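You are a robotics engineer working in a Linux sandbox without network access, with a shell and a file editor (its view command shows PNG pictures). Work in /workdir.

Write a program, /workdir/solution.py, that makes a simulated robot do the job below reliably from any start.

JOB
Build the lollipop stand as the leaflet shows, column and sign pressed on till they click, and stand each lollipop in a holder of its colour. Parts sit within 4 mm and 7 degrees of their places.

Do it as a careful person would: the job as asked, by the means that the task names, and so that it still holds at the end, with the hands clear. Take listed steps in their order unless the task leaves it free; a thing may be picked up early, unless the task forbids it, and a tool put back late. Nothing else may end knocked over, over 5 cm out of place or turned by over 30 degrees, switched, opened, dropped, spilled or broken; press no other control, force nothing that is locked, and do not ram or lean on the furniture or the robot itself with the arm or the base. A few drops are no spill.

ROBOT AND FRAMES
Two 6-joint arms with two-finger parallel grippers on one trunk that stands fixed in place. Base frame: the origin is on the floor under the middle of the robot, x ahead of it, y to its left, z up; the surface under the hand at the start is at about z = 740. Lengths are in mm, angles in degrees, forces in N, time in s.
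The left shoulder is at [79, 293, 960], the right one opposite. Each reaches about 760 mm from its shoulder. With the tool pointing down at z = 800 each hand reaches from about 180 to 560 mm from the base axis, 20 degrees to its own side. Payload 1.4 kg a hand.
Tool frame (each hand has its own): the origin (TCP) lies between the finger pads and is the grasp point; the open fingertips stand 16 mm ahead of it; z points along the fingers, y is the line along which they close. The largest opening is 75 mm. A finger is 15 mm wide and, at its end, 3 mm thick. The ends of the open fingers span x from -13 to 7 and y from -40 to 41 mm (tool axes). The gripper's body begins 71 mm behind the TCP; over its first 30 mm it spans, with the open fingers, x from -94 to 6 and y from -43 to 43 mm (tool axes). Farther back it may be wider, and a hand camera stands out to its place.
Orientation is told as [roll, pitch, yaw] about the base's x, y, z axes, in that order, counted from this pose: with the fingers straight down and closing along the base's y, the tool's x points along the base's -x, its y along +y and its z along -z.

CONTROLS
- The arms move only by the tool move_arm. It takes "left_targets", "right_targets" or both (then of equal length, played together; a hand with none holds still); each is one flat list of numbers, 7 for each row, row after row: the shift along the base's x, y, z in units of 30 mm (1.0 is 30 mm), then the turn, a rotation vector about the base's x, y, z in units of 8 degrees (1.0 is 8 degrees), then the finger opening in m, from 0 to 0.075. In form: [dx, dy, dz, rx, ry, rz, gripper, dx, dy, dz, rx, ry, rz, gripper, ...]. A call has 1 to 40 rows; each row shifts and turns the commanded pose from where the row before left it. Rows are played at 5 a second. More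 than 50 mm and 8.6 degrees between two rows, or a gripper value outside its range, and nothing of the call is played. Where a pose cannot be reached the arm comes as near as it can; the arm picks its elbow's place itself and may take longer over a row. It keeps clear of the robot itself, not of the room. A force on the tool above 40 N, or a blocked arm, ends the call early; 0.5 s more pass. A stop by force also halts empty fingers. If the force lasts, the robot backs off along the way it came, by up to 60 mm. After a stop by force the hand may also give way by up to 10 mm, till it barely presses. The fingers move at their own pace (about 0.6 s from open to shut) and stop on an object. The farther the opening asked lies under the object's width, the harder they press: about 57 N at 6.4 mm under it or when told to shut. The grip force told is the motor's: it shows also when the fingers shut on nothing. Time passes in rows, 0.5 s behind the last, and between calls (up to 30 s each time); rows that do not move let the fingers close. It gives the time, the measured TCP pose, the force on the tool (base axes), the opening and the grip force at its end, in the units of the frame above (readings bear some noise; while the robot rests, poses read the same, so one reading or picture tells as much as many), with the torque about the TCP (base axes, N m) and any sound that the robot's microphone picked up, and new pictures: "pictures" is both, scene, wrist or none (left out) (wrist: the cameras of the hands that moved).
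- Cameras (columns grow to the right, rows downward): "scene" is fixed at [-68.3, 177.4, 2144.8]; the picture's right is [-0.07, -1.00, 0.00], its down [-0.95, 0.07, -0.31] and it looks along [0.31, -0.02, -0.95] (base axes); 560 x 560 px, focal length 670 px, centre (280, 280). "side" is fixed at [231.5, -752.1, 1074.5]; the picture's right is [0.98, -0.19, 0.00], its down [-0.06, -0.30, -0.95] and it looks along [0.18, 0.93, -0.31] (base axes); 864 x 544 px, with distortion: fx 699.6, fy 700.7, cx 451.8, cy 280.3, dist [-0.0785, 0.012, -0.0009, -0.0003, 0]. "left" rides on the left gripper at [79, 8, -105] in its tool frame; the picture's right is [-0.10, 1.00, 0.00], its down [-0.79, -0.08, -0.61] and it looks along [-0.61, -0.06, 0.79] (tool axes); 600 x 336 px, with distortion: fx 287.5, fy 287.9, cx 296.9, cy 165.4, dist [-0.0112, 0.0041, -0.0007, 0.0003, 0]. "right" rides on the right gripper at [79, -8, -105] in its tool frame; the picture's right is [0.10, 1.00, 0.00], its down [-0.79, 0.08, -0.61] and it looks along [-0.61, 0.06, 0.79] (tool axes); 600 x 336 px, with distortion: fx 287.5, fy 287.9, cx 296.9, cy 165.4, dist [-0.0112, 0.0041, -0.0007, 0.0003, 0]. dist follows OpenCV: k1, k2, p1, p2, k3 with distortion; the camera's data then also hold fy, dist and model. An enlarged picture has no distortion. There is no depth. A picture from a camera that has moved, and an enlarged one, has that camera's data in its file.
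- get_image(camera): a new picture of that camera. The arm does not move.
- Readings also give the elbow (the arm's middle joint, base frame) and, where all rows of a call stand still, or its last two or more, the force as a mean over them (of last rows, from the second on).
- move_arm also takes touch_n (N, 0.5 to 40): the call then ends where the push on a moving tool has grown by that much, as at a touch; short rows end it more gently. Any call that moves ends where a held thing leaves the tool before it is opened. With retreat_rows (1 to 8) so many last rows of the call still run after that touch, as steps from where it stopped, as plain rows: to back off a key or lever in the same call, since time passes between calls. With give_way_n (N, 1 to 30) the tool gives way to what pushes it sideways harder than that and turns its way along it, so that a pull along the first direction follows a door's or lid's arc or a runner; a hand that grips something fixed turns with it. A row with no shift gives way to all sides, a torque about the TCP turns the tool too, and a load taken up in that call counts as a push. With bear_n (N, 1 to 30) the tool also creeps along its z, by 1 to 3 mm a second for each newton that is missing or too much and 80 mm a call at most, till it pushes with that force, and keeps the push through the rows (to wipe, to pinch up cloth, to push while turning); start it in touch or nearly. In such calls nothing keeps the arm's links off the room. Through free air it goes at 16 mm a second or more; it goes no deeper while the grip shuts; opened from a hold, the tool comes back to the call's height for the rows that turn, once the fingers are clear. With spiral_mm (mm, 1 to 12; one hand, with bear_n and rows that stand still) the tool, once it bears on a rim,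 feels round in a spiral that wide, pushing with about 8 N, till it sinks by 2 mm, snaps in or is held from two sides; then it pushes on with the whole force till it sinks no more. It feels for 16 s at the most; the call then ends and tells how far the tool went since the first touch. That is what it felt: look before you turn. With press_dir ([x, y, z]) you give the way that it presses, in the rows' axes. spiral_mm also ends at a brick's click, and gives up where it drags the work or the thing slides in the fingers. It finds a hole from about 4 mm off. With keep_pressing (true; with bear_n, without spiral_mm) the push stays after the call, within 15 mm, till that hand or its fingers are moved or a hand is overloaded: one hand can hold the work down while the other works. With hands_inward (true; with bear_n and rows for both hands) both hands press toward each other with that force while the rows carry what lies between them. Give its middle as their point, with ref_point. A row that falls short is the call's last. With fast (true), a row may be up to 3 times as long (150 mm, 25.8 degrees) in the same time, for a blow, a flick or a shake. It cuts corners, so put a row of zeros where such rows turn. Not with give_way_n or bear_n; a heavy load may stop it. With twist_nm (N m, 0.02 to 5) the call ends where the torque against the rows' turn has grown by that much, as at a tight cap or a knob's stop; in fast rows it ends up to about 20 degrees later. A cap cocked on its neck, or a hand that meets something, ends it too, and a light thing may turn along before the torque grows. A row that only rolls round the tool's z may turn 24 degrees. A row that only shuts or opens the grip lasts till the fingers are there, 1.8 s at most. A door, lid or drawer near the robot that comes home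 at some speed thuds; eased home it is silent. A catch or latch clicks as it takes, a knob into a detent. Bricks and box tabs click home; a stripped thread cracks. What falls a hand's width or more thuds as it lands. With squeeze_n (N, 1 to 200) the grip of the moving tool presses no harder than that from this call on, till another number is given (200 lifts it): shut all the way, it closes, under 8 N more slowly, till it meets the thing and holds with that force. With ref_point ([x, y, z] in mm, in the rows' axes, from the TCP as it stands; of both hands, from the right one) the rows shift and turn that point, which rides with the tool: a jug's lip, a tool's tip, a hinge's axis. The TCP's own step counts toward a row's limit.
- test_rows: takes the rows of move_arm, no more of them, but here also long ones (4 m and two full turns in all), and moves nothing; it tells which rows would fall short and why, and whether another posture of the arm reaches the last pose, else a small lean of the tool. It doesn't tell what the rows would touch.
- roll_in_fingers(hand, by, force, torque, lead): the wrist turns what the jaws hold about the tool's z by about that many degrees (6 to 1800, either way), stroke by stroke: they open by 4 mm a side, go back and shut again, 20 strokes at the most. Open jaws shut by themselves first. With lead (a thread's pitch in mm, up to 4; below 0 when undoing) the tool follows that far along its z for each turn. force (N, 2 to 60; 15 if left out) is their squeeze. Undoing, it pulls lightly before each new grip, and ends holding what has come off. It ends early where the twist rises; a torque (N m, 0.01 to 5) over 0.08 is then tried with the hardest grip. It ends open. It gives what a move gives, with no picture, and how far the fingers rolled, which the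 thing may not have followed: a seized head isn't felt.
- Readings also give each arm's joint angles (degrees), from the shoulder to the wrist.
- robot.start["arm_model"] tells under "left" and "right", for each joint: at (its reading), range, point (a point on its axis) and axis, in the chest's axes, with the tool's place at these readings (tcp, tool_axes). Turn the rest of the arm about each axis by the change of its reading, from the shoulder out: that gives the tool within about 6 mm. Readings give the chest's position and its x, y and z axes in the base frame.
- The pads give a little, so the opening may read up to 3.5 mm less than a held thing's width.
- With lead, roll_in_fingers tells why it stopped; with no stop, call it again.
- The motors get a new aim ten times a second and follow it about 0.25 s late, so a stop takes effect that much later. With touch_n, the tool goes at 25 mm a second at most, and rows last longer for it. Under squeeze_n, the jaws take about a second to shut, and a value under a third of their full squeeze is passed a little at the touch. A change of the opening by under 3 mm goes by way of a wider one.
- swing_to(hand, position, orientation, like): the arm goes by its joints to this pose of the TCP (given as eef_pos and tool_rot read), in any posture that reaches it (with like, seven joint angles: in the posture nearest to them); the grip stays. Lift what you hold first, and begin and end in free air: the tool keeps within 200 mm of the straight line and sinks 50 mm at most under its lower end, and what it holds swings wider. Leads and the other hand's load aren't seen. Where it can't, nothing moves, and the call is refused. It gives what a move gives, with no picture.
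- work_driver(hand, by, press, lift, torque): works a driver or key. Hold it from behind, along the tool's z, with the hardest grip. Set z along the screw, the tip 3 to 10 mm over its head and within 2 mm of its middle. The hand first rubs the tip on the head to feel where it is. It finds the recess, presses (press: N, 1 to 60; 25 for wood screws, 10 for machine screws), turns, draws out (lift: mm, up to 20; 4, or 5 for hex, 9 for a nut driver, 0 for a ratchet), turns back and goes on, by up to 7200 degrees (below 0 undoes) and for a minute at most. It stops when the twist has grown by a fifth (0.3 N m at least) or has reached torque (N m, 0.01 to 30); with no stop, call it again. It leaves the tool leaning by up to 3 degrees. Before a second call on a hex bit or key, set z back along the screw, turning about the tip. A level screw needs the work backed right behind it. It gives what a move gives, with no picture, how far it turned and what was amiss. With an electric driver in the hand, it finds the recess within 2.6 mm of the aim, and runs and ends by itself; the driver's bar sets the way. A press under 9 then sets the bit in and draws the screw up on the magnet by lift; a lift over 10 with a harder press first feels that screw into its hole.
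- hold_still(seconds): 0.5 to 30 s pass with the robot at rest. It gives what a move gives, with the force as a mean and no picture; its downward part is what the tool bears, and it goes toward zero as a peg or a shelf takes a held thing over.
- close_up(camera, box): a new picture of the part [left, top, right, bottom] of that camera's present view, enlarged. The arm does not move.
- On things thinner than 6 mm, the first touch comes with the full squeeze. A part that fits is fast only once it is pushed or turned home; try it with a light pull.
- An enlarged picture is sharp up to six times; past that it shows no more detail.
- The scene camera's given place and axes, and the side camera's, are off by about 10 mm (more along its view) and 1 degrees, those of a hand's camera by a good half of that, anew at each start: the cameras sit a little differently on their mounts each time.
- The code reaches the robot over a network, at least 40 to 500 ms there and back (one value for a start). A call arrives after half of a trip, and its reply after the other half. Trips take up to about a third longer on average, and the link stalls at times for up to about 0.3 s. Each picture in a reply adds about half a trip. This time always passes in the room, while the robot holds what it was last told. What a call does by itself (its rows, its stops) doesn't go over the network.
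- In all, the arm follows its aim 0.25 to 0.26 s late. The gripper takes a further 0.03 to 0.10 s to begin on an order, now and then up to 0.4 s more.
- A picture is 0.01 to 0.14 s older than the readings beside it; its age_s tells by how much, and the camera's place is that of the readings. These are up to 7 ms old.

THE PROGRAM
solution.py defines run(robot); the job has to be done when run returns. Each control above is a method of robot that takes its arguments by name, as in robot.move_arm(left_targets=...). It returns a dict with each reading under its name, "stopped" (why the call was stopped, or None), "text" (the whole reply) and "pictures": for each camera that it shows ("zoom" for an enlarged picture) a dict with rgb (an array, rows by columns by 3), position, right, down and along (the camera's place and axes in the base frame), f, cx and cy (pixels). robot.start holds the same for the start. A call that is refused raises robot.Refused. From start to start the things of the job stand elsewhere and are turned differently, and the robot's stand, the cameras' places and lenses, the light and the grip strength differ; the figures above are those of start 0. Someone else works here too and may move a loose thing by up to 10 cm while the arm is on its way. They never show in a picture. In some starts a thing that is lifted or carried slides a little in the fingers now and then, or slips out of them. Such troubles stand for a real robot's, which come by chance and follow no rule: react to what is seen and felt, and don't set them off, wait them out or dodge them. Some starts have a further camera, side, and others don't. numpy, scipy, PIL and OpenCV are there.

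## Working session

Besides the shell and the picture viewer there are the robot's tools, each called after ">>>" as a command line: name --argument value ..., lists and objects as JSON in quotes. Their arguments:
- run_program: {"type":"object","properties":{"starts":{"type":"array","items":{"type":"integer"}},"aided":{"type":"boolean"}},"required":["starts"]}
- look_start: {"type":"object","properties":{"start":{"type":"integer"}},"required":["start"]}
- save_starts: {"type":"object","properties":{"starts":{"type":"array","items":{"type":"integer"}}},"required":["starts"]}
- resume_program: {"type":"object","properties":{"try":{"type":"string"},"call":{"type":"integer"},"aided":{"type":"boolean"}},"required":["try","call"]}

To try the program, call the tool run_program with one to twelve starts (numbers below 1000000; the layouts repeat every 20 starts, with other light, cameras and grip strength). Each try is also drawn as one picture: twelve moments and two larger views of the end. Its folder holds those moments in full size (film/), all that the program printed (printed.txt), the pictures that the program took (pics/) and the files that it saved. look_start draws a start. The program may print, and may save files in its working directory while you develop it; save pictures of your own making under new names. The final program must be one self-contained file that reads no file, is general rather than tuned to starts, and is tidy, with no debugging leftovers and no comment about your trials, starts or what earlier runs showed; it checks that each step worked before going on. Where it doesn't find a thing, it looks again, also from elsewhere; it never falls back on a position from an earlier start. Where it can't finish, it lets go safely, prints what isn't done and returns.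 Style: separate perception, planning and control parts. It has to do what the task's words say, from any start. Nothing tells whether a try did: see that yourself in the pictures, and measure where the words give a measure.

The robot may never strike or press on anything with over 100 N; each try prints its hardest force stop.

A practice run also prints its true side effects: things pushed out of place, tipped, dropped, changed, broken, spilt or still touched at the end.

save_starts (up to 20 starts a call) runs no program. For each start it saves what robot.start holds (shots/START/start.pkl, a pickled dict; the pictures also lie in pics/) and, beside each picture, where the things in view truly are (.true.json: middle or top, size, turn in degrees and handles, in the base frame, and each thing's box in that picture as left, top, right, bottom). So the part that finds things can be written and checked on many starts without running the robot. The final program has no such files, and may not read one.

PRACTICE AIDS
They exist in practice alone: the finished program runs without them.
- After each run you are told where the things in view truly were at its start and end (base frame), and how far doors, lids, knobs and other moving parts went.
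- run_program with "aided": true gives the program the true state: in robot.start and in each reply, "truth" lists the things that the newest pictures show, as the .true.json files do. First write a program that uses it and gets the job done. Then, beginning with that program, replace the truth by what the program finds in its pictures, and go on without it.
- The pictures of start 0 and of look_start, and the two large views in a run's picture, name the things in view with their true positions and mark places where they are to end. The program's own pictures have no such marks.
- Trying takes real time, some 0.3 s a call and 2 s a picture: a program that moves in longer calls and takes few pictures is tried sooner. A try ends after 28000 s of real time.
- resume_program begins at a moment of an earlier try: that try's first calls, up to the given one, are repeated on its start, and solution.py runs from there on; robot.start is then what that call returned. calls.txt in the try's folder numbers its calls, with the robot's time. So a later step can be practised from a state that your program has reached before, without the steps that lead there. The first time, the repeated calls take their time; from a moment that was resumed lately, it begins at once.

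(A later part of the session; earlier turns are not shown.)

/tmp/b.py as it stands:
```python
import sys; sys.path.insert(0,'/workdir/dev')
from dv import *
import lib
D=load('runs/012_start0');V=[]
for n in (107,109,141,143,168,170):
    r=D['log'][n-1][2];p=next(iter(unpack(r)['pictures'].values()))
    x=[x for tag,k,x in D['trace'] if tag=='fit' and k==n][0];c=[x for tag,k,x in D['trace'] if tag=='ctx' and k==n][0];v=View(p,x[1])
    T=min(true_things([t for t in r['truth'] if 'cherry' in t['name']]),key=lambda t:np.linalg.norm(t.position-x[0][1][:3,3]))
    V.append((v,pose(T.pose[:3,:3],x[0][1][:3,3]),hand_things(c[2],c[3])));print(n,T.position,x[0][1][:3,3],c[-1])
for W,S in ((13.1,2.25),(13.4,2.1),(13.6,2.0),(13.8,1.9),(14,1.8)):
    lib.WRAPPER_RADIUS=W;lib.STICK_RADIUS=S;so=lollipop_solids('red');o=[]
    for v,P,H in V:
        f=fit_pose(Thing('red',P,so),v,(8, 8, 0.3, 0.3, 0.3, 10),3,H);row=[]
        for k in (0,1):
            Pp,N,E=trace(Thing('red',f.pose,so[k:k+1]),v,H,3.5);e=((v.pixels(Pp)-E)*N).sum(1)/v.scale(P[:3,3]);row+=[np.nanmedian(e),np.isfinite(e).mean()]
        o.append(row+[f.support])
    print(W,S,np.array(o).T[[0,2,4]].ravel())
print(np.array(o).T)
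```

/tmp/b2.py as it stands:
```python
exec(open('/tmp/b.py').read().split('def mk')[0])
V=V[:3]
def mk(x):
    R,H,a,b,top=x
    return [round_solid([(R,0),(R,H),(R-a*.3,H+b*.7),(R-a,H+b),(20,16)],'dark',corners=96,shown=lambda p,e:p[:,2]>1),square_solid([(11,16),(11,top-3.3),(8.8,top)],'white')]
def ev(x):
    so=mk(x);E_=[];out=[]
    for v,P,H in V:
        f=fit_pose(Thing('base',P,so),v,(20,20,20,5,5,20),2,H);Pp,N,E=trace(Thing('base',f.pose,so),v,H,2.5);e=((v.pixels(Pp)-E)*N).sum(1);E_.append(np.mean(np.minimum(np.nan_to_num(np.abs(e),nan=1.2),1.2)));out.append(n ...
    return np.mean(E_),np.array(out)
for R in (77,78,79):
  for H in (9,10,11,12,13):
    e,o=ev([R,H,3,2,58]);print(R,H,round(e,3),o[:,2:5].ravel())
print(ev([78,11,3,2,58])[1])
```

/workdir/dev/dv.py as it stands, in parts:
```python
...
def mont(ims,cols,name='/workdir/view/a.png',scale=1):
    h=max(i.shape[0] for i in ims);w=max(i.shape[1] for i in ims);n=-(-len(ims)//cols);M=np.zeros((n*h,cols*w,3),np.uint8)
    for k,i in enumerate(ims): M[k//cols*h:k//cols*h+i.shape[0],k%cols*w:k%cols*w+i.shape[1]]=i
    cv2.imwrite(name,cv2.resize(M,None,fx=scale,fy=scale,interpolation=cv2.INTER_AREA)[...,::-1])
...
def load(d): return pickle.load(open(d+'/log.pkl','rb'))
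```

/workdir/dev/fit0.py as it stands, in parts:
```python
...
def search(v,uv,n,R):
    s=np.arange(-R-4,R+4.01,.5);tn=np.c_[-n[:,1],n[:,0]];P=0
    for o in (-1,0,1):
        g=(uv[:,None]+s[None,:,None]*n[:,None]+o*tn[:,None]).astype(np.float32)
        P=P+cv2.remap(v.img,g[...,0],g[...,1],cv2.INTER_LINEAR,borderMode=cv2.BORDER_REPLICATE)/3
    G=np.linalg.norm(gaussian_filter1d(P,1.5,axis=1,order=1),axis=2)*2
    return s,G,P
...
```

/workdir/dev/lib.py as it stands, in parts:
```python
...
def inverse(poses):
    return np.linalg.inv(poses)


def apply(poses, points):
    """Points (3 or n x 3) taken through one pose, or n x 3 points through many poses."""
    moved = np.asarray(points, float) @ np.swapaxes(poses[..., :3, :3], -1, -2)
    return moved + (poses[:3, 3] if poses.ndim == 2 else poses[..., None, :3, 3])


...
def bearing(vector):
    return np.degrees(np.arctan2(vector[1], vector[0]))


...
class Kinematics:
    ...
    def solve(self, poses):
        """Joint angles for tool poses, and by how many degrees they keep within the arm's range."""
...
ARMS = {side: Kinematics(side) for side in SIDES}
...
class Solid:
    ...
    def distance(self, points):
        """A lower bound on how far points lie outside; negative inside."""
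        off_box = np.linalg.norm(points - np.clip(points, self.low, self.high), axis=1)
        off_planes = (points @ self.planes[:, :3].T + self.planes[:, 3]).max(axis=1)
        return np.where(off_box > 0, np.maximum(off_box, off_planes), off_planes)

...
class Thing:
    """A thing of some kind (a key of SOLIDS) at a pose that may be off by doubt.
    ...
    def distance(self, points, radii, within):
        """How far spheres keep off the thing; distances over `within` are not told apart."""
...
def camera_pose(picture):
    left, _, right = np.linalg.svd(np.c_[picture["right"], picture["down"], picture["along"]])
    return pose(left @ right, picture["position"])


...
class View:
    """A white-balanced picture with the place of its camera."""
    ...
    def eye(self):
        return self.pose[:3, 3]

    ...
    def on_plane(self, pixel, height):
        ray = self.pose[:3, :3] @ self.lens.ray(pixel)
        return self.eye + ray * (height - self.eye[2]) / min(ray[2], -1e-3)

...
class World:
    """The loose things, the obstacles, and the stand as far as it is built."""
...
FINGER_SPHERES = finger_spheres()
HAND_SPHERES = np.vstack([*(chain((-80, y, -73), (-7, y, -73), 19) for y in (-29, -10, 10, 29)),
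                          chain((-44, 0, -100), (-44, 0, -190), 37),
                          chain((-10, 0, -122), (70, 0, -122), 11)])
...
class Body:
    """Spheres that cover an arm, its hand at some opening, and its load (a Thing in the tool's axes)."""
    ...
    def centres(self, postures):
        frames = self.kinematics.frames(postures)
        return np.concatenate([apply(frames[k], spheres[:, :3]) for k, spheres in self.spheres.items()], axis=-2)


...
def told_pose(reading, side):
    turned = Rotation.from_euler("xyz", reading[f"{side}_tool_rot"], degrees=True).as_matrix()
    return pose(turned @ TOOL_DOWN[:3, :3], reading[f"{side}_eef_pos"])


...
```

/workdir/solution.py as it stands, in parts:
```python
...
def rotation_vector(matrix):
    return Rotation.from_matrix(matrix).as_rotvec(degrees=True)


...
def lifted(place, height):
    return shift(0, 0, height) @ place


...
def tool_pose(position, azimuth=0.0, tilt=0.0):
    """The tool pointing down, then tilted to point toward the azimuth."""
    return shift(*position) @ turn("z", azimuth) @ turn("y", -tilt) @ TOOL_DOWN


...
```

```bash
cd /workdir; cat > dev/x/k1.py <<'E'
import sys; sys.path.insert(0,'/workdir/dev')
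from dv import *
D=load('runs/'+sys.argv[1])
for n in map(int,sys.argv[2:]):
    name,kw,r=D['log'][n-1]
    side='right' if 'right_targets' in kw or kw.get('hand')=='right' else 'left'
    T=told_pose(r,side);q=ARMS[side].solve(T)[0]
    b=Body(side,45);c=b.centres(q[None])[0]
    d=World.ROBOT.distance(c,b.radii,100);k=d.argmin()
    print(n,side,T[:3,3],q,'gap',round(d[k],1),'sphere',c[k],b.radii[k],apply(inverse(T),c[k]),[k for k in r if k not in('pictures','truth') and not k.startswith(('left','right','chest'))])
    print('   ',r.get('text','')[:0])
E
python dev/x/k1.py 016_start24 100 101 118 119 167 185 202 206 267 283 335 352; sed -n 100,102p runs/016_start24/calls.txt | cut -c1-400; cat dev/rec.py
```

```text
100 left [261.9 423.  766.9] [27.62 16.76 50.21 17.1  -3.19 34.11] gap 13.3 sphere [162.41 441.31 871.93] 23.0 [  88.    8. -116.] ['stopped', 'text', 'clock']
    
101 left [260.9 423.2 765.8] [27.72 17.01 50.27 16.93 -3.05 33.83] gap 12.8 sphere [161.65 440.78 871.18] 23.0 [  88.    8. -116.] ['stopped', 'text', 'clock']
    
118 left [259.2 422.9 775.5] [29.87 11.45 54.24 14.52 -6.3  35.86] gap 13.9 sphere [186.01 429.87 884.95] 11.0 [  50.    0. -122.] ['stopped', 'text', 'clock']
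    
119 left [258.2 421.4 775.1] [29.66 11.51 54.3  14.74 -6.25 35.69] gap 12.7 sphere [185.63 428.73 884.93] 11.0 [  50.    0. -122.] ['stopped', 'text', 'clock']
    
167 left [258.7 420.9 766.5] [27.51 16.56 50.7  17.23 -3.1  33.83] gap 11.2 sphere [159.93 439.19 872.21] 23.0 [  88.    8. -116.] ['stopped', 'text', 'clock']
    
185 left [258.7 422.3 774.4] [29.85 11.61 54.43 14.27 -6.43 36.14] gap 13.9 sphere [185.57 429.86 883.85] 11.0 [  50.    0. -122.] ['stopped', 'text', 'clock']
    
202 right [248.1 -17.7 758.6] [ 58.07  33.14  25.58  22.64   2.47 -23.45] gap 12.3 sphere [217.28 -17.58 831.19] 19.0 [ -7.  29. -73.] ['stopped', 'text', 'clock']
    
206 right [247.4 -16.2 758.5] [ 58.3   33.51  24.95  23.2    2.39 -23.14] gap 11.8 sphere [216.76 -15.68 831.16] 19.0 [ -7.  29. -73.] ['stopped', 'text', 'clock']
    
267 right [248.5 -18.3 758.4] [ 57.96  33.35  25.28  23.04   2.39 -23.09] gap 12.9 sphere [217.86 -17.57 831.06] 19.0 [ -7.  29. -73.] ['stopped', 'text', 'clock']
    
283 left [259.7 422.2 774.2] [29.63 11.91 54.1  14.4  -6.22 35.65] gap 13.4 sphere [186.91 429.34 883.9 ] 11.0 [  50.    0. -122.] ['stopped', 'text', 'clock']
    
335 right [248.1 -18.1 758.3] [ 58.01  33.44  25.14  23.22   2.46 -23.24] gap 12.6 sphere [217.6  -17.37 831.02] 19.0 [ -7.  29. -73.] ['stopped', 'text', 'clock']
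    
352 right [247.6 -17.9 758.7] [ 57.19  30.3   30.68  16.2    4.44 -23.77] gap 10.9 sphere [215.93 -23.42 830.71] 19.0 [ -7.  29. -73.] ['stopped', 'text', 'clock']
    
100 206.8 s move_arm
101 207.8 s move_arm
102 209.2 s move_arm

# ---- dev only ----
import pickle as _pk, time as _tm, traceback as _tb
np.set_printoptions(precision=2, suppress=True, linewidth=220)
_TRACE = []
def trace_log(tag, *a):
    a = tuple((x.kind, x.pose.copy()) if isinstance(x, Thing) else str(x) if isinstance(x, Exception) else x for x in a)
    _TRACE.append((tag, len(_REC.log) if _REC else 0, a))
    if tag.startswith('!'): print(len(_REC.log) if _REC else 0, tag[1:], *[np.round(x, 2) if isinstance(x, (float, np.ndarray)) else x for x in a], file=_OUT or __import__('sys').stdout, flush=True)
_OUT = None
_REC = None
def _pack(r):
    r = dict(r)
    if r.get('pictures'):
        r['pictures'] = {k: {**p, 'rgb': cv2.imencode('.png', p['rgb'])[1]} for k, p in r['pictures'].items()}
    return r
class Recorder:
    def __init__(s, robot):
        global _REC, _OUT; _REC = s; _OUT = open('trace.txt', 'w')
        s.robot = robot; s.start = robot.start; s.Refused = robot.Refused; s.log = []; s.first = _pack(robot.start)
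    def __getattr__(s, name):
        def call(**kw):
            try: r = getattr(s.robot, name)(**kw)
            except s.Refused as e:
                s.log.append((name, kw, {'refused': str(e)})); raise
            s.log.append((name, kw, _pack(r))); return r
        return call
    def save(s):
        _pk.dump(dict(start=s.first, log=s.log, trace=_TRACE), open('log.pkl', 'wb'))
```

```bash
cd /workdir; python - <<'E'
import sys; sys.path.insert(0,'/workdir/dev')
from dv import *
D=load('runs/016_start24')
for n in (100,118,119,202):
    name,kw,r=D['log'][n-1]
    t=r['text']
    print(n,[l[:300] for l in t.split('\n') if not l.startswith(('left','right','chest','truth'))][:6])
E
grep -l "" runs/016*/trace.txt | while read f; do echo $f; grep -E "SETBACK|reset" $f | sed -E 's/ +/ /g' | cut -c1-90 | head -14; done | grep -v start24 | head -70
```

```text
100 ['clock: 206.8']
118 ['clock: 232.2']
119 ['clock: 233.4']
202 ['clock: 375.3']
runs/016_start21/trace.txt
433 reset [ 0.2 -1.71 1.9 -1.18 0.2 -0.35]
522 SETBACK the left arm does not get to its pose
runs/016_start22/trace.txt
199 SETBACK the left arm stopped in row 21 (right hand): the held thing left the tool; the
200 reset [ 0.19 -0.24 0.28 0.31 -0.08 -0.11]
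213 SETBACK the red is not where it was
254 reset [-0.16 -0.07 -1.85 1.03 -0.3 0.22]
716 SETBACK the sign does not go onto its post
718 SETBACK there is no clear way for the arm
719 SETBACK there is no clear way for the arm
720 SETBACK there is no clear way for the arm
721 SETBACK there is no clear way for the arm
101 SETBACK the left arm does not get to its pose
111 reset [-0.01 1.22 1.22 -2.06 0.32 0.38]
119 SETBACK the left arm does not get to its pose
122 reset [-0.08 -1.19 3.98 -3.5 0.4 -0.4 ]
167 SETBACK the left arm does not get to its pose
177 reset [-0.21 1.62 1.29 -2.72 -0.07 0.69]
185 SETBACK the left arm does not get to its pose
188 reset [-0.22 -1.06 3.41 -3.28 0.49 -0.78]
206 SETBACK the right arm does not get to its pose
267 SETBACK the right arm does not get to its pose
283 SETBACK the left arm does not get to its pose
286 reset [ 0. -1.38 3.45 -3.18 0.19 -0.44]
335 SETBACK the right arm does not get to its pose
352 SETBACK the right arm does not get to its pose
runs/016_start25/trace.txt
runs/016_start29/trace.txt
375 SETBACK there is no clear way for the arm
376 SETBACK there is no clear way for the arm
377 SETBACK there is no clear way for the arm
378 SETBACK there is no clear way for the arm
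379 SETBACK there is no clear way for the arm
runs/016_start30/trace.txt
526 reset [-0.29 1.86 -2.08 0.7 0.54 -0.41]
585 reset [ 0. 1.65 -1.84 1.4 -0.02 -0.03]
runs/016_start34/trace.txt
153 SETBACK the red is not where it was
166 SETBACK the red is not where it was
179 SETBACK the red is not where it was
190 SETBACK the red is not where it was
231 SETBACK the red is not where it was
242 SETBACK the red is not where it was
254 SETBACK the red is not where it was
287 SETBACK the red is not where it was
300 SETBACK the red is not where it was
runs/016_start37/trace.txt
179 SETBACK the red lollipop does not go into its holder
231 SETBACK the red is not where it was
242 SETBACK the red is not where it was
294 SETBACK the right arm does not get to its pose
316 SETBACK the right arm does not get to its pose
408 SETBACK the green is not where it was
```

```bash
cd /workdir; cat dev/x/b2.py; cat > dev/x/k2.py <<'E'
import sys; sys.path.insert(0,'/workdir/dev')
from dv import *
for run in sys.argv[1:]:
    D=load(run);last=None
    for n,(name,kw,r) in enumerate(D['log'],1):
        if name!='move_arm' or 'refused' in r: continue
        side='right' if 'right_targets' in kw else 'left'
        T=told_pose(r,side);q=ARMS[side].solve(T)[0]
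        b=Body(side,r[side+'_opening']);c=b.centres(q[None])[0]
        d=World.ROBOT.distance(c,b.radii,100);k=d.argmin()
        key=np.round(apply(inverse(T),c[k]))
        if d[k]<19 and (last is None or n-last>6): print(run[5:],n,side,'gap',round(d[k],1),c[k].round(),b.radii[k],key);last=n
E
python dev/x/k2.py runs/015* runs/016* | head -70
```

```text
import sys; sys.path.insert(0,'/workdir/dev')
from dv import *
def misses(run):
  D=load('runs/'+run);cmd={s:told_pose(D['start'],s) for s in SIDES}
  for n,(name,kw,r) in enumerate(D['log'],1):
    if name=='swing_to': cmd[kw['hand']]=told_pose({kw['hand']+'_eef_pos':kw['position'],kw['hand']+'_tool_rot':kw['orientation']},kw['hand'])
    if name!='move_arm': continue
    s='left' if 'left_targets' in kw else 'right'
    for row in np.reshape(kw[s+'_targets'],(-1,7)): cmd[s]=pose(rotation(row[3:6]*8)@cmd[s][:3,:3],cmd[s][:3,3]+row[:3]*30)
    act=told_pose(r,s)
    if r['stopped']: cmd[s]=act
    yield n,s,cmd[s],act,r
if __name__=='__main__':
  for n,s,c,a,r in misses(sys.argv[1]):
    if int(sys.argv[2])<=n<=int(sys.argv[3]) and s[0] in sys.argv[4]:
        d=ARMS[s].solve(a)[0]-ARMS[s].solve(c)[0]
        if np.abs(d).max()>float(sys.argv[5]): print(n,s[0],a[:3,3].round(),(a[:3,3]-c[:3,3]).round(1),d.round(1),r[s+'_wrist_force'],[k for k in r if not k.startswith(('left','right','chest')) and k not in('clock','text','stopped','pictures','truth')])
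015_start0 202 left gap 11.2 [220. 101. 900.] 23.0 [  88.    8. -116.]
015_start0 265 left gap 9.9 [215. 166. 851.] 19.0 [-80. -29. -73.]
015_start0 368 right gap 9.3 [ 200. -109.  929.] 23.0 [  88.   -8. -116.]
015_start0 381 left gap 12.9 [222.  -8. 885.] 23.0 [  88.    8. -116.]
015_start0 455 left gap 14.7 [224. 307. 894.] 23.0 [  88.    8. -116.]
015_start0 514 left gap 16.1 [219. 419. 916.] 23.0 [  88.    8. -116.]
015_start0 606 right gap 14.9 [ 136. -122. 1159.] 55.0 [  28.  -28. -481.]
015_start0 622 left gap 8.8 [194. 302. 931.] 23.0 [  88.    8. -116.]
015_start12 106 right gap 8.9 [218. -43. 905.] 23.0 [  88.   -8. -116.]
015_start12 113 right gap 9.2 [218. -42. 877.] 23.0 [  88.   -8. -116.]
015_start12 149 left gap -4.3 [198. 420. 896.] 23.0 [  88.    8. -116.]
015_start12 220 right gap 13.6 [ 221. -294.  909.] 23.0 [  88.   -8. -116.]
015_start12 227 right gap 14.7 [ 220. -294.  917.] 23.0 [  88.   -8. -116.]
015_start12 294 right gap 15.9 [ 222. -343.  915.] 23.0 [  88.   -8. -116.]
015_start12 427 left gap 4.2 [204. 377. 920.] 23.0 [  88.    8. -116.]
015_start12 434 left gap -5.0 [204. 375. 891.] 23.0 [  88.    8. -116.]
015_start12 480 left gap 6.1 [211. 212. 915.] 23.0 [  88.    8. -116.]
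015_start12 487 left gap 2.6 [212. 213. 886.] 23.0 [  88.    8. -116.]
015_start12 517 left gap 16.9 [224. 211. 911.] 23.0 [  88.    8. -116.]
015_start12 527 left gap 3.8 [204. 374. 920.] 23.0 [  88.    8. -116.]
015_start12 534 left gap -1.0 [208. 377. 889.] 23.0 [  88.    8. -116.]
015_start12 596 right gap 7.2 [ 216. -233.  900.] 23.0 [  88.   -8. -116.]
015_start12 613 left gap 15.6 [215. 331. 926.] 23.0 [  88.    8. -116.]
015_start12 671 right gap 15.8 [ 222. -146.  914.] 23.0 [  88.   -8. -116.]
015_start12 701 left gap 9.0 [211. 264. 920.] 23.0 [  88.    8. -116.]
015_start19 70 left gap 16.8 [144. 443. 912.] 23.0 [  88.    8. -116.]
015_start19 98 right gap 13.0 [ 222. -367.  872.] 23.0 [  88.   -8. -116.]
015_start19 105 right gap 13.9 [ 223. -365.  841.] 23.0 [  88.   -8. -116.]
015_start19 180 right gap 7.9 [ 216. -393.  905.] 23.0 [  88.   -8. -116.]
015_start19 187 right gap 10.1 [ 216. -394.  915.] 23.0 [  88.   -8. -116.]
015_start19 197 left gap 7.3 [212.  34. 916.] 23.0 [  88.    8. -116.]
015_start19 275 right gap 16.1 [ 204. -430.  924.] 23.0 [  88.   -8. -116.]
015_start19 310 left gap 18.3 [223. 335. 918.] 23.0 [  88.    8. -116.]
015_start19 448 right gap 17.7 [ 219. -217.  924.] 23.0 [  88.   -8. -116.]
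015_start19 478 left gap 18.7 [227. 280. 907.] 23.0 [  88.    8. -116.]
015_start19 558 left gap 18.9 [228. 217. 896.] 23.0 [  88.    8. -116.]
015_start3 256 left gap 17.7 [227.  10. 886.] 23.0 [  88.    8. -116.]
015_start3 447 left gap 5.7 [215. 147. 874.] 23.0 [  88.    8. -116.]
015_start7 130 left gap 10.9 [203. 143. 929.] 23.0 [  88.    8. -116.]
015_start7 484 left gap 16.9 [226. 198. 852.] 23.0 [  88.    8. -116.]
016_start21 130 right gap 9.5 [ 218. -271.  899.] 23.0 [  88.   -8. -116.]
016_start21 137 right gap 10.3 [ 219. -272.  907.] 23.0 [  88.   -8. -116.]
016_start21 200 left gap 7.4 [212.  34. 915.] 23.0 [  88.    8. -116.]
016_start21 267 right gap 10.8 [216. 153. 872.] 19.0 [-80.  29. -73.]
016_start21 310 left gap 16.8 [218. 429. 893.] 23.0 [  88.    8. -116.]
016_start21 341 right gap 18.7 [ 227. -414.  868.] 23.0 [  88.   -8. -116.]
016_start21 402 left gap 6.9 [214. 220. 909.] 23.0 [  88.    8. -116.]
016_start21 515 left gap 6.3 [ 214. -113.  910.] 23.0 [  88.    8. -116.]
016_start21 522 left gap 7.1 [ 216. -113.  883.] 23.0 [  88.    8. -116.]
016_start21 534 left gap 9.2 [ 216. -115.  912.] 23.0 [  88.    8. -116.]
016_start21 541 left gap 9.2 [ 218. -112.  883.] 23.0 [  88.    8. -116.]
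016_start22 491 left gap 8.9 [218. 148. 872.] 23.0 [  88.    8. -116.]
016_start24 97 left gap 13.9 [165. 442. 894.] 23.0 [  88.    8. -116.]
016_start24 115 left gap 14.8 [188. 431. 899.] 11.0 [  50.    0. -122.]
016_start24 133 right gap 17.0 [ 215. -248.  928.] 23.0 [  88.   -8. -116.]
016_start24 163 left gap 12.6 [161. 441. 893.] 23.0 [  88.    8. -116.]
016_start24 181 left gap 14.9 [189. 431. 899.] 11.0 [  50.    0. -122.]
016_start24 199 right gap 10.2 [215. -21. 860.] 19.0 [ -7.  29. -73.]
016_start24 206 right gap 11.8 [217. -16. 831.] 19.0 [ -7.  29. -73.]
016_start24 218 right gap 0.6 [ 210. -287.  868.] 23.0 [  88.   -8. -116.]
016_start24 225 right gap 3.1 [ 212. -286.  876.] 23.0 [  88.   -8. -116.]
016_start24 260 right gap 8.8 [214. -21. 860.] 19.0 [ -7.  29. -73.]
016_start24 267 right gap 12.9 [218. -18. 831.] 19.0 [ -7.  29. -73.]
016_start24 279 left gap 14.5 [189. 430. 898.] 11.0 [  50.    0. -122.]
016_start24 297 left gap 11.3 [172. 439. 902.] 23.0 [  88.    8. -116.]
016_start24 329 right gap 8.2 [213. -20. 858.] 19.0 [ -7.  29. -73.]
016_start24 336 right gap 9.6 [215. -17. 832.] 19.0 [ -7.  29. -73.]
016_start24 347 right gap 7.2 [212. -26. 858.] 19.0 [ -7.  29. -73.]
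016_start24 354 right gap 10.7 [207. -18. 891.] 9.894736842105264 [ -3.  38. -46.]
016_start24 364 right gap 11.1 [216. -22. 860.] 19.0 [ -7.  29. -73.]
```

```bash
cd /workdir; cat dev/build.sh; cat dev/main.py; cat > dev/x/probe_main.py <<'E'

def run(robot):
    import pickle
    start = robot.start
    out = []
    side = "left"
    cur = told_pose(start, side)
    def rows(poses):
        flat, at = [], cur
        for p in poses:
            flat += [*((p[:3, 3] - at[:3, 3]) / 30), *(rotation_vector(p[:3, :3] @ at[:3, :3].T) / 8), 0.045]
            at = p
        return [float(v) for v in flat]
    lines = []
    for az in range(-90, 181, 30):
        for tilt in (-25, 0, 25):
            for a, b in (((340, 60, 760), (188, 60, 760)), ((340, 60, 850), (188, 60, 850)), ((220, 560, 765), (220, 408, 765)),
                         ((260, 423, 870), (260, 423, 740)), ((130, 570, 780), (130, 418, 780))):
                lines.append([tool_pose(p, az, tilt) for p in np.linspace(a, b, 39)])
    for line in lines:
        room = ARMS[side].solve(np.array(line))[1]
        if room[:12].min() < 2:
            continue
        line = [p for p, ok in zip(line, np.cumprod(room > 1)) if ok]
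        try:
            r = robot.test_rows(left_targets=rows([lifted(line[0], 60)] + line))
            out.append((line, {k: v for k, v in r.items() if k not in ("pictures", "truth")}))
        except robot.Refused as e:
            out.append((line, {"text": "refused " + str(e)}))
    pickle.dump(out, open("probe.pkl", "wb"))
    print(len(out))
E
dev/build.sh dev/x/probe_main.py; tail -5 solution.py
```

```text
#!/bin/bash
# usage: build.sh [extra.py|lib]  -> solution.py (dev build with recorder); always refreshes dev/lib.py
cd /workdir; cat dev/parts/*.py dev/rec.py > dev/lib.py
if [ "$1" = lib ]; then exit 0; fi
cat dev/lib.py "$@" > solution.py
def run(robot):
    R=Recorder(robot);t0=_tm.time();job=Job(R)
    job.PATIENCE=5
    try: job.build();job.finish()
    except Exception: _tb.print_exc(file=__import__('sys').stdout);trace_log('!SETBACK','CRASH')
    R.save()
    sb=[(n,a[0][:50]) for t,n,a in _TRACE if t=='!SETBACK']
    print('remaining',len(job.world.remaining()),'setbacks',sb,'real',int(_tm.time()-t0))
            out.append((line, {k: v for k, v in r.items() if k not in ("pictures", "truth")}))
        except robot.Refused as e:
            out.append((line, {"text": "refused " + str(e)}))
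    pickle.dump(out, open("probe.pkl", "wb"))
    print(len(out))
```

>>> run_program --starts '[0]' --aided true

```text
start 0: the program ran to its end; ended at 16 s after 106 calls; force stops 0; side effects: none; picture: runs/017_start0/film.png
truly, at the start (base frame, mm): large stand tier middle [467.0, 355.0, 752.0], turned -90.0 degrees; small stand tier middle [464.0, -91.0, 752.0], turned 174.0 degrees; cherry lollipop middle [341.0, -138.0, 748.0], turned -92.0 degrees; apple lollipop middle [266.0, 191.0, 748.0], turned -76.0 degrees; cherry lollipop middle [316.0, 525.0, 748.0], turned -82.0 degrees; apple lollipop middle [268.0, 605.0, 748.0], turned -78.0 degrees; cherry lollipop middle [272.0, 70.0, 748.0], turned -118.0 degrees; apple lollipop middle [274.0, 471.0, 748.0], turned -91.0 degrees; cherry lollipop middle [312.0, -197.0, 748.0], turned -91.0 degrees; apple lollipop middle [350.0, -271.0, 748.0], turned -74.0 degrees; grape lollipop middle [304.0, -73.0, 748.0], turned -87.0 degrees; grape lollipop middle [291.0, 338.0, 748.0], turned -56.0 degrees; grape lollipop middle [335.0, -20.0, 748.0], turned -87.0 degrees; grape lollipop middle [263.0, 417.0, 748.0], turned -81.0 degrees; stand column middle [429.0, 482.0, 806.0], turned 46.0 degrees; stand sign middle [588.0, -174.0, 802.0], turned 106.0 degrees
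truly, at the end (base frame, mm): large stand tier middle [467.0, 355.0, 752.0], turned -90.0 degrees; small stand tier middle [464.0, -91.0, 752.0], turned 174.0 degrees; cherry lollipop middle [341.0, -138.0, 748.0], turned -92.0 degrees; apple lollipop middle [266.0, 191.0, 748.0], turned -76.0 degrees; cherry lollipop middle [316.0, 525.0, 748.0], turned -82.0 degrees; apple lollipop middle [268.0, 605.0, 748.0], turned -78.0 degrees; cherry lollipop middle [272.0, 70.0, 748.0], turned -118.0 degrees; apple lollipop middle [274.0, 471.0, 748.0], turned -91.0 degrees; cherry lollipop middle [312.0, -197.0, 748.0], turned -91.0 degrees; apple lollipop middle [350.0, -271.0, 748.0], turned -74.0 degrees; grape lollipop middle [304.0, -73.0, 748.0], turned -87.0 degrees; grape lollipop middle [291.0, 338.0, 748.0], turned -56.0 degrees; grape lollipop middle [335.0, -20.0, 748.0], turned -87.0 degrees; grape lollipop middle [263.0, 417.0, 748.0], turned -81.0 degrees; stand column middle [429.0, 482.0, 806.0], turned 46.0 degrees; stand sign middle [588.0, -174.0, 802.0], turned 106.0 degrees
106
```

```bash
cd /workdir; python - <<'E'
import pickle,re,collections
out=pickle.load(open('runs/017_start0/probe.pkl','rb'))
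c=collections.Counter(re.sub(r'[-0-9.]+','#',r['text'])[:400] for l,r in out)
for k,v in c.most_common(8): print(v,k)
for l,r in out[:8]: print(len(l),r['text'][:700].replace('\n',' | '))
E
```

```text
33 every row is in reach
9 left hand would fall short: row #, #, #, #, #, #, #, #, #, #, #, #, #, #, #, #, #, #, #, #, #, #, #, #, #, #, #, #, #, #, #, #, #, #, #, #, #, #, #, # (row #: the arm would meet the other arm; short by # mm and # degrees; no clear posture reaches the last pose from here)
4 left hand would fall short: row #, #, #, #, #, #, #, #, #, #, #, #, #, #, #, #, #, #, #, # (row #: the arm would meet the robot's body; short by # mm and # degrees; no clear posture reaches the last pose from here)
3 left hand would fall short: row #, #, #, #, #, #, #, #, #, # (row #: the arm would meet the robot's body; short by # mm and # degrees; no clear posture reaches the last pose from here)
3 left hand would fall short: row #, #, #, #, #, #, #, #, #, #, #, #, # (row #: the arm would meet the robot's body; short by # mm and # degrees; no clear posture reaches the last pose from here; it does with the tool turned by [#, #, #] degrees about the base axes)
3 left hand would fall short: row #, #, #, # (row #: the arm would meet the robot's body; short by # mm and # degrees; no clear posture reaches the last pose from here)
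2 left hand would fall short: row #, #, #, #, # (row #: the arm would meet the robot's body; short by # mm and # degrees; no clear posture reaches the last pose from here)
2 left hand would fall short: row #, #, #, #, #, #, #, #, #, #, #, #, #, #, #, #, #, #, #, #, #, #, #, #, #, #, # (row #: the arm would meet the robot's body; short by # mm and # degrees; no clear posture reaches the last pose from here)
39 left hand would fall short: row 1, 2, 3, 4, 5, 6, 7, 8, 9, 10, 11, 12, 13, 14, 15, 16, 17, 18, 19, 20, 21, 22, 23, 24, 25, 26, 27, 28, 29, 30, 31, 32, 33, 34, 35, 36, 37, 38, 39, 40 (row 1: the arm would meet the other arm; short by 82.0 mm and 40.0 degrees; no clear posture reaches the last pose from here)
39 left hand would fall short: row 1, 2, 3, 4, 5, 6, 7, 8, 9, 10, 11, 12, 13, 14, 15, 16, 17, 18, 19, 20, 21, 22, 23, 24, 25, 26, 27, 28, 29, 30, 31, 32, 33, 34, 35, 36, 37, 38, 39, 40 (row 1: the arm would meet the other arm; short by 64.0 mm and 44.0 degrees; no clear posture reaches the last pose from here)
39 every row is in reach
39 left hand would fall short: row 1, 2, 3, 4, 5, 6, 7, 8, 9, 10, 11, 12, 13, 14, 15, 16, 17, 18, 19, 20, 21, 22, 23, 24, 25, 26, 27, 28, 29, 30, 31, 32, 33, 34, 35, 36, 37, 38, 39, 40 (row 1: the arm would meet the other arm; short by 57.0 mm and 28.0 degrees; no clear posture reaches the last pose from here)
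39 left hand would fall short: row 1, 2, 3, 4, 5, 6, 7, 8, 9, 10, 11, 12, 13, 14, 15, 16, 17, 18, 19, 20, 21, 22, 23, 24, 25, 26, 27, 28, 29, 30, 31, 32, 33, 34, 35, 36, 37, 38, 39, 40 (row 1: the arm would meet the other arm; short by 45.0 mm and 30.0 degrees; no clear posture reaches the last pose from here)
39 every row is in reach
39 left hand would fall short: row 31, 32, 33, 34, 35, 36, 37, 38, 39, 40 (row 31: the arm would meet the robot's body; short by 4.0 mm and 0.0 degrees; no clear posture reaches the last pose from here)
39 left hand would fall short: row 36, 37, 38, 39, 40 (row 36: the arm would meet the robot's body; short by 6.0 mm and 0.0 degrees; no clear posture reaches the last pose from here)
```

```bash
cd /workdir; cat > dev/x/k3.py <<'E'
import sys,re; sys.path.insert(0,'/workdir/dev')
from dv import *
out=pickle.load(open('runs/017_start0/probe.pkl','rb'))
bar=Thing("r",np.eye(4),World.ROBOT.solids[:1])
b=Body('left',45)
nl=sum(len(s) for k,s in b.spheres.items() if k!=6);nh=len(HAND_SPHERES);nf=len(FINGER_SPHERES)
groups={'links':slice(0,nl),'palm':slice(nl,nl+nh-4-9),'wrist':slice(nl+nh-13,nl+nh-9),'brkt':slice(nl+nh-9,nl+nh),'fing':slice(nl+nh,nl+nh+2*nf),'cam':slice(-1,None)}
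print(list(groups), HAND_SPHERES[-14:,3])
for line,r in out:
    m=re.search(r"\(row (\d+): (.*?); short by ([\d.]+)",r['text'])
    if m and (int(m[1])<3 or 'body' not in m[2]): continue
    k=int(m[1])-2 if m else len(line)-1
    T=line[k];q=ARMS['left'].solve(T)[0];c=b.centres(q[None])[0];d=bar.distance(c,b.radii,100)
    g=[d[s].min() for s in groups.values()]
    if m or min(g)<8: print('STOP' if m else 'ok  ',m[3] if m else '',T[:3,3].round(),round(bearing(-T[:2,0])),round(np.degrees(np.arcsin(T[2,0]))),np.round(g).astype(int))
E
python dev/x/k3.py | head -80
```

```text
['links', 'palm', 'wrist', 'brkt', 'fing', 'cam'] [19. 37. 37. 37. 37. 11. 11. 11. 11. 11. 11. 11. 11. 11.]
STOP 4.0 [224.  60. 760.] -90 -25 [  3 -10   1  27  -4  23]
STOP 6.0 [204.  60. 850.] -90 -25 [ 76   0  25  25 -20   9]
STOP 6.0 [220. 456. 765.] -60 0 [ 20   7  20  47  17 100]
STOP 4.0 [232.  60. 760.] -60 -25 [ -2 -10   1 -23  13 -25]
STOP 4.0 [204.  60. 850.] -60 -25 [ 74   0  25  20 -23  -5]
ok    [220. 408. 765.] -30 25 [84 33 68 15 33  6]
STOP 4.0 [130. 522. 780.] -30 25 [ 29  28  37  76  48 100]
ok    [220. 408. 765.] -30 0 [34  7 35  9 16 31]
STOP 4.0 [130. 522. 780.] -30 0 [ 61  33  58 100  39 100]
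STOP 5.0 [284.  60. 760.] -30 -25 [ 32  43  41 -13  62 -25]
STOP 4.0 [192.  60. 850.] -30 -25 [ 74   0  22  20 -26  -5]
STOP 6.0 [220. 468. 765.] -30 -25 [ 41  24  35  73  30 100]
STOP 6.0 [130. 506. 780.] -30 -25 [ 81  36  65 100  36 100]
ok    [188.  60. 760.] 0 25 [ 67  20  47 -12  26 -21]
ok    [220. 408. 765.] 0 25 [94 52 79 12 50 -9]
STOP 4.0 [130. 494. 780.] 0 25 [60 41 56 78 47 77]
ok    [188.  60. 760.] 0 0 [  8 -10   9 -29  11 -47]
ok    [220. 408. 765.] 0 0 [ 39  22  41  -8  30 -12]
ok    [260. 423. 740.] 0 0 [75 63 82  7 77  3]
STOP 4.0 [130. 494. 780.] 0 0 [55 41 52 78 47 74]
STOP 5.0 [304.  60. 760.] 0 -25 [ 47  74  56  -8  94 -25]
STOP 3.0 [220. 436. 765.] 0 -25 [ 1 -9 -1 20 15 16]
STOP 6.0 [260. 423. 795.] 0 -25 [35 30 32  7 48  3]
STOP 4.0 [130. 494. 780.] 0 -25 [57 41 52 78 47 74]
ok    [188.  60. 760.] 30 25 [ 52   1  36 -11  16 -21]
STOP 3.0 [192.  60. 850.] 30 25 [ 85   8  43  66 -15  69]
ok    [220. 408. 765.] 30 25 [ 91  49  77  13  50 -15]
STOP 7.0 [130. 470. 780.] 30 25 [82 39 70 51 39 38]
STOP 4.0 [196.  60. 760.] 30 0 [ 10 -17  11 -29  10 -47]
STOP 4.0 [188.  60. 850.] 30 0 [ 78   4  27  61 -20  43]
ok    [220. 408. 765.] 30 0 [ 37  19  39 -24  32 -42]
ok    [260. 423. 740.] 30 0 [ 74  62  82   2  77 -29]
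STOP 6.0 [130. 486. 780.] 30 0 [68 40 66 35 45 21]
STOP 7.0 [220. 500. 765.] 30 -25 [42 45 50 26 61 15]
STOP 6.0 [260. 423. 795.] 30 -25 [ 35  30  32 -35  48 -60]
STOP 5.0 [130. 502. 780.] 30 -25 [51 41 54 28 51 17]
STOP 5.0 [204.  60. 760.] 60 25 [ 28  -7  22   1  16 -21]
STOP 6.0 [200.  60. 850.] 60 25 [ 62  -4  22  61 -14  69]
ok    [220. 408. 765.] 60 25 [88 38 69 18 37 -9]
STOP 3.0 [130. 450. 780.] 60 25 [96 44 79 29 38  9]
STOP 4.0 [216.  60. 760.] 60 0 [ 13 -11  15 -16  10 -44]
STOP 5.0 [200.  60. 850.] 60 0 [ 77   4  25  61 -19  43]
ok    [220. 408. 765.] 60 0 [ 31   8  32 -12  18 -40]
ok    [260. 423. 740.] 60 0 [66 47 74 28 63  0]
STOP 6.0 [130. 454. 780.] 60 0 [ 54  22  50  -9  26 -27]
STOP 3.0 [220. 556. 765.] 60 -25 [ 86 100  92  40 100  20]
ok    [260. 423. 740.] 60 -25 [15 23 23  6 51 -5]
STOP 5.0 [130. 554. 780.] 60 -25 [ 87  94  95  38 100  18]
STOP 6.0 [220. 416. 765.] 90 25 [81 29 62 23 30  4]
STOP 5.0 [130. 430. 780.] 90 25 [91 43 70 13 36 -1]
STOP 6.0 [220. 436. 765.] 90 0 [43 19 45 23 28  3]
STOP 3.0 [130. 438. 780.] 90 0 [ 45  21  40  -9  27 -27]
STOP 6.0 [220. 464. 765.] 90 -25 [11 16 17 23 36  3]
STOP 4.0 [220. 448. 765.] 120 25 [93 42 77 41 41 22]
STOP 3.0 [130. 454. 780.] 120 25 [100  48  83  33  42   6]
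STOP 5.0 [220. 456. 765.] 120 0 [50 24 53 44 31 48]
STOP 4.0 [130. 466. 780.] 120 0 [ 64  34  62  -9  38 -27]
STOP 5.0 [220. 456. 765.] 120 -25 [20  7 19 46 21 68]
STOP 6.0 [130. 490. 780.] 120 -25 [ 32  30  37 -14  45 -22]
STOP 6.0 [220. 468. 765.] 150 25 [73 37 67 61 41 47]
STOP 5.0 [260. 423. 846.] 150 25 [ 62   5  25  63  10 100]
STOP 6.0 [130. 474. 780.] 150 25 [80 43 73 55 43 29]
STOP 6.0 [220. 468. 765.] 150 0 [46 25 48 61 32 84]
STOP 6.0 [260. 423. 805.] 150 0 [ 44   6  17  63  10 100]
STOP 4.0 [130. 486. 780.] 150 0 [68 40 66 35 45 11]
STOP 6.0 [220. 468. 765.] 150 -25 [ 39  24  35  71  31 100]
STOP 4.0 [130. 502. 780.] 150 -25 [51 41 54 45 51 35]
STOP 4.0 [130. 494. 780.] 180 0 [55 41 52 78 47 64]
```

```bash
cd /workdir; cat > dev/x/k4.py <<'E'
import sys,re; sys.path.insert(0,'/workdir/dev')
from dv import *
out=pickle.load(open('runs/017_start0/probe.pkl','rb'))
b=Body('left',45)
S=[];OK=[]
for line,r in out:
    m=re.search(r"\(row (\d+): (.*?); short by ([\d.]+)",r['text'])
    if m and (int(m[1])<3 or 'body' not in m[2]): continue
    C=b.centres(ARMS['left'].solve(np.array(line))[0])
    if m:
        k=int(m[1])-2;step=np.linalg.norm(line[1][:3,3]-line[0][:3,3]);u=k-float(m[3])/step
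        S.append((C[k]+(C[k]-C[k-1])*(u-k),line[k]));OK.append(C[:max(k-2,1)])
    else: OK.append(C)
def gap(C,p):
    lo=np.array([-40,-p[1],p[2]]);hi=np.array([p[0],p[1],p[3]])
    d=np.maximum(lo-C,C-hi);return np.linalg.norm(np.maximum(d,0),axis=-1)+np.minimum(d.max(-1),0)-b.radii
def res(p): return np.r_[[gap(c,p).min()-p[4] for c,_ in S],[min(gap(c,p).min()-p[4],0) for c in OK]]
for p0 in ([172,440,800,850,0],[160,430,780,830,10]):
    f=least_squares(res,p0,loss='soft_l1',f_scale=3);print(f.x,f.cost)
r=res(f.x);print(r[:len(S)].round(),r[len(S):].round())
for (c,T),e in zip(S,r):
    if abs(e)>7:
        k=gap(c,f.x).argmin();print(round(e),T[:3,3].round(),round(bearing(-T[:2,0])),-round(np.degrees(np.arcsin(T[2,0]))),c[k].round(),b.radii[k],apply(inverse(T),c[k]).round())
E
python dev/x/k4.py | head -60
```

```text
[ 294.74  572.37  730.95  959.54 -121.65] 433.6809848360247
[ 146.52  405.16 1054.95  635.05  205.09] 473.79492721135506
[ -7.   7.   2.  -3.   7.  -5.   4.   0.   7.   0.   5.  -2.   3.   1.  -2.   7.  -1.   6.  -0.   1.   4.   3.  -2.   6. -11.   4.   6.  -1.   2.   5.  -1.  -1. -10.   8.  -2.   2.  -2.   1.   8.
  -1.   2.   1.  -2. -11.   2.  12.  -2.   3.   4.   3.   2.  -1.   3.] [ -3.  -2.  -5.   0.   0.   0.   0.   0.  -1.   0.   0.   0.   0.  -2.   0.   0.   0.   0.   0.   0.   0.   0.   0.   0.   0.   0.  -1.   0.  -4.   0.   0.  -1.   0.   0.   0.   0.   0.   0.   0.
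   0.   0.   0.  -5.   0.  -1.   0.  -9.   0.   0.   0.   0.   0.   0.   0.   0.   0.   0.  -1. -13.  -9.   0.   0.   0.   0.   0.  -0.   0.   0.   0.  -2.   0.   0.  -5.   0.  -1.   0. -11.   0.
   0.   0.   0.   0.   0.   0.   0.   0.]
-7 [224.  60. 760.] -90 25 [199.  51. 845.] 19.0 [-44. -25. -73.]
-11 [130. 502. 780.] 30 25 [ 14. 450. 848.] 23.0 [  86.   12. -115.]
-10 [130. 554. 780.] 60 25 [ 59. 451. 848.] 23.0 [  84.   10. -114.]
8 [220. 416. 765.] 90 -25 [220. 504. 837.] 37.0 [ -49.   -0. -103.]
8 [220. 448. 765.] 120 -25 [179. 523. 837.] 37.0 [ -47.   -2. -101.]
-11 [130. 490. 780.] 120 25 [187. 380. 848.] 23.0 [  83.    5. -114.]
12 [260. 423. 846.] 150 -25 [164. 441. 859.] 9.894736842105264 [-78.  32. -51.]
```

View /workdir/start0/pics/000_side.png

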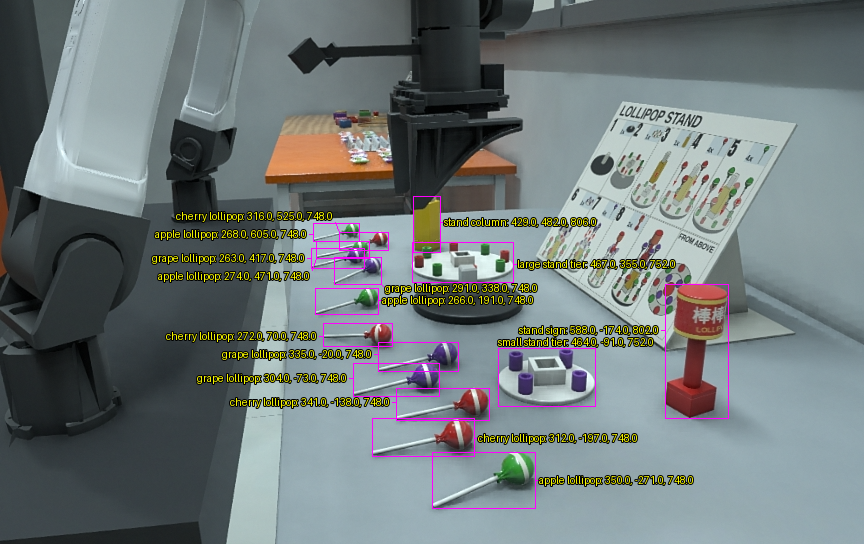

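```bash
cd /workdir; cat >> dev/x/k4.py <<'E'
print('fixed margin')
for mg in (0,10,20):
  for p0 in ([172,440,800,850],[160,430,760,830],[160,430,830,890]):
    f=least_squares(lambda p:res(np.r_[p,mg]),p0,loss='soft_l1',f_scale=3,bounds=([100,300,700,780],[250,500,850,920]));print(mg,f.x,f.cost)
E
python dev/x/k4.py | tail -10; python - <<'E'
import sys; sys.path.insert(0,'/workdir/dev')
from dv import *
s=pickle.load(open('shots/0/start.pkl','rb'))
a=s['pictures']['side']['rgb'];b=s['pictures']['scene']['rgb']
g=lambda x:(255*(x/255.)**0.6).astype(np.uint8)
mont([g(a[:,:400]),g(b[:544])],2)
E
```

```text
fixed margin
0 [173.35 444.94 806.94 845.  ] 988.1564959871234
0 [173.37 444.87 806.41 844.96] 988.7134639011898
0 [173.32 444.96 806.82 845.02] 988.2224248546684
10 [165.07 437.43 820.71 837.22] 1063.204430442737
10 [168.6  445.82 850.   830.34] 779.349749786999
10 [168.07 447.88 849.89 828.18] 769.5791401761597
20 [169.11 440.34 841.82 804.66] 1025.5191955360567
20 [159.24 437.44 850.   823.59] 922.2251830553605
20 [167.44 437.08 838.65 807.6 ] 1033.1781257073378
```

View /workdir/view/a.png

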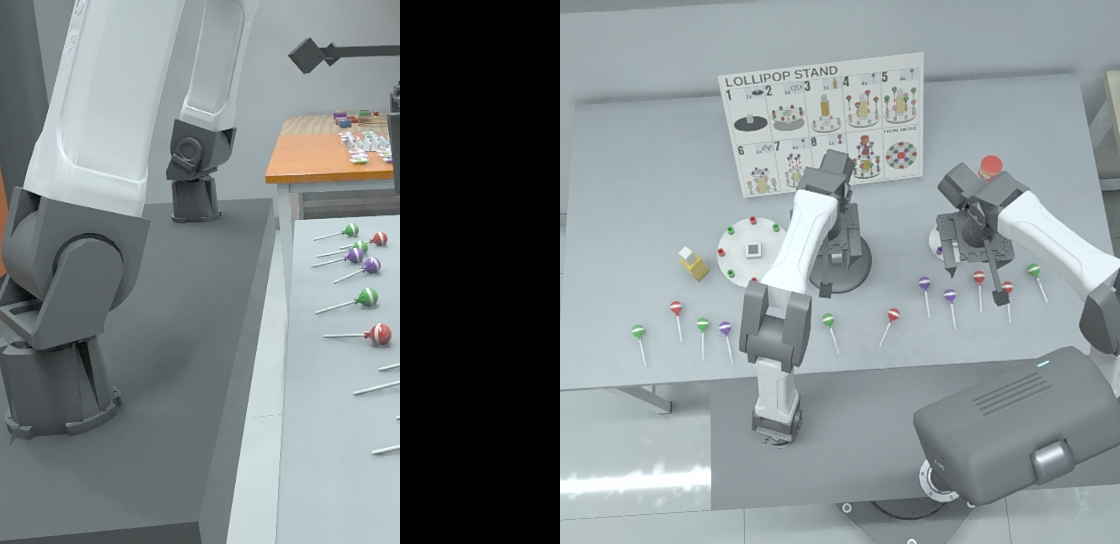

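```bash
cd /workdir; python - <<'E'
import sys; sys.path.insert(0,'/workdir/dev')
from dv import *
s=pickle.load(open('shots/0/start.pkl','rb'))
a=View(s['pictures']['side'],camera_pose(s['pictures']['side']));b=View(s['pictures']['scene'],camera_pose(s['pictures']['scene']))
for z in (800,820,830,840,860,890):
    print(z,'near',a.on_plane(np.array([197.,520]),z),'far',a.on_plane(np.array([272.,199]),z),'scene',b.on_plane(np.array([150.,378]),z),b.on_plane(np.array([152.,511]),z),'base R',a.on_plane(np.array([62.,410]),z),'base L',a.on_plane(np.array([196.,216]),z))
E
```

```text
800 near [ 144.86 -364.98  800.  ] far [142.27 679.97 800.  ] scene [181.18 420.67 800.  ] [-72.98 420.47 800.  ] base R [  12.13 -196.47  800.  ] base L [ 12.55 547.98 800.  ]
820 near [ 151.17 -393.19  820.  ] far [148.77 575.63 820.  ] scene [177.47 417.06 820.  ] [-72.92 416.86 820.  ] base R [  28.12 -236.96  820.  ] base L [ 28.5  453.26 820.  ]
830 near [ 154.33 -407.29  830.  ] far [152.02 523.46 830.  ] scene [175.61 415.25 830.  ] [-72.88 415.05 830.  ] base R [  36.11 -257.2   830.  ] base L [ 36.48 405.9  830.  ]
840 near [ 157.49 -421.39  840.  ] far [155.27 471.29 840.  ] scene [173.76 413.44 840.  ] [-72.85 413.24 840.  ] base R [  44.1  -277.44  840.  ] base L [ 44.46 358.53 840.  ]
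860 near [ 163.8 -449.6  860. ] far [161.77 366.95 860.  ] scene [170.05 409.82 860.  ] [-72.78 409.63 860.  ] base R [  60.08 -317.92  860.  ] base L [ 60.41 263.81 860.  ]
890 near [ 173.27 -491.9   890.  ] far [171.52 210.44 890.  ] scene [164.48 404.39 890.  ] [-72.67 404.2  890.  ] base R [  84.06 -378.65  890.  ] base L [ 84.34 121.73 890.  ]
```

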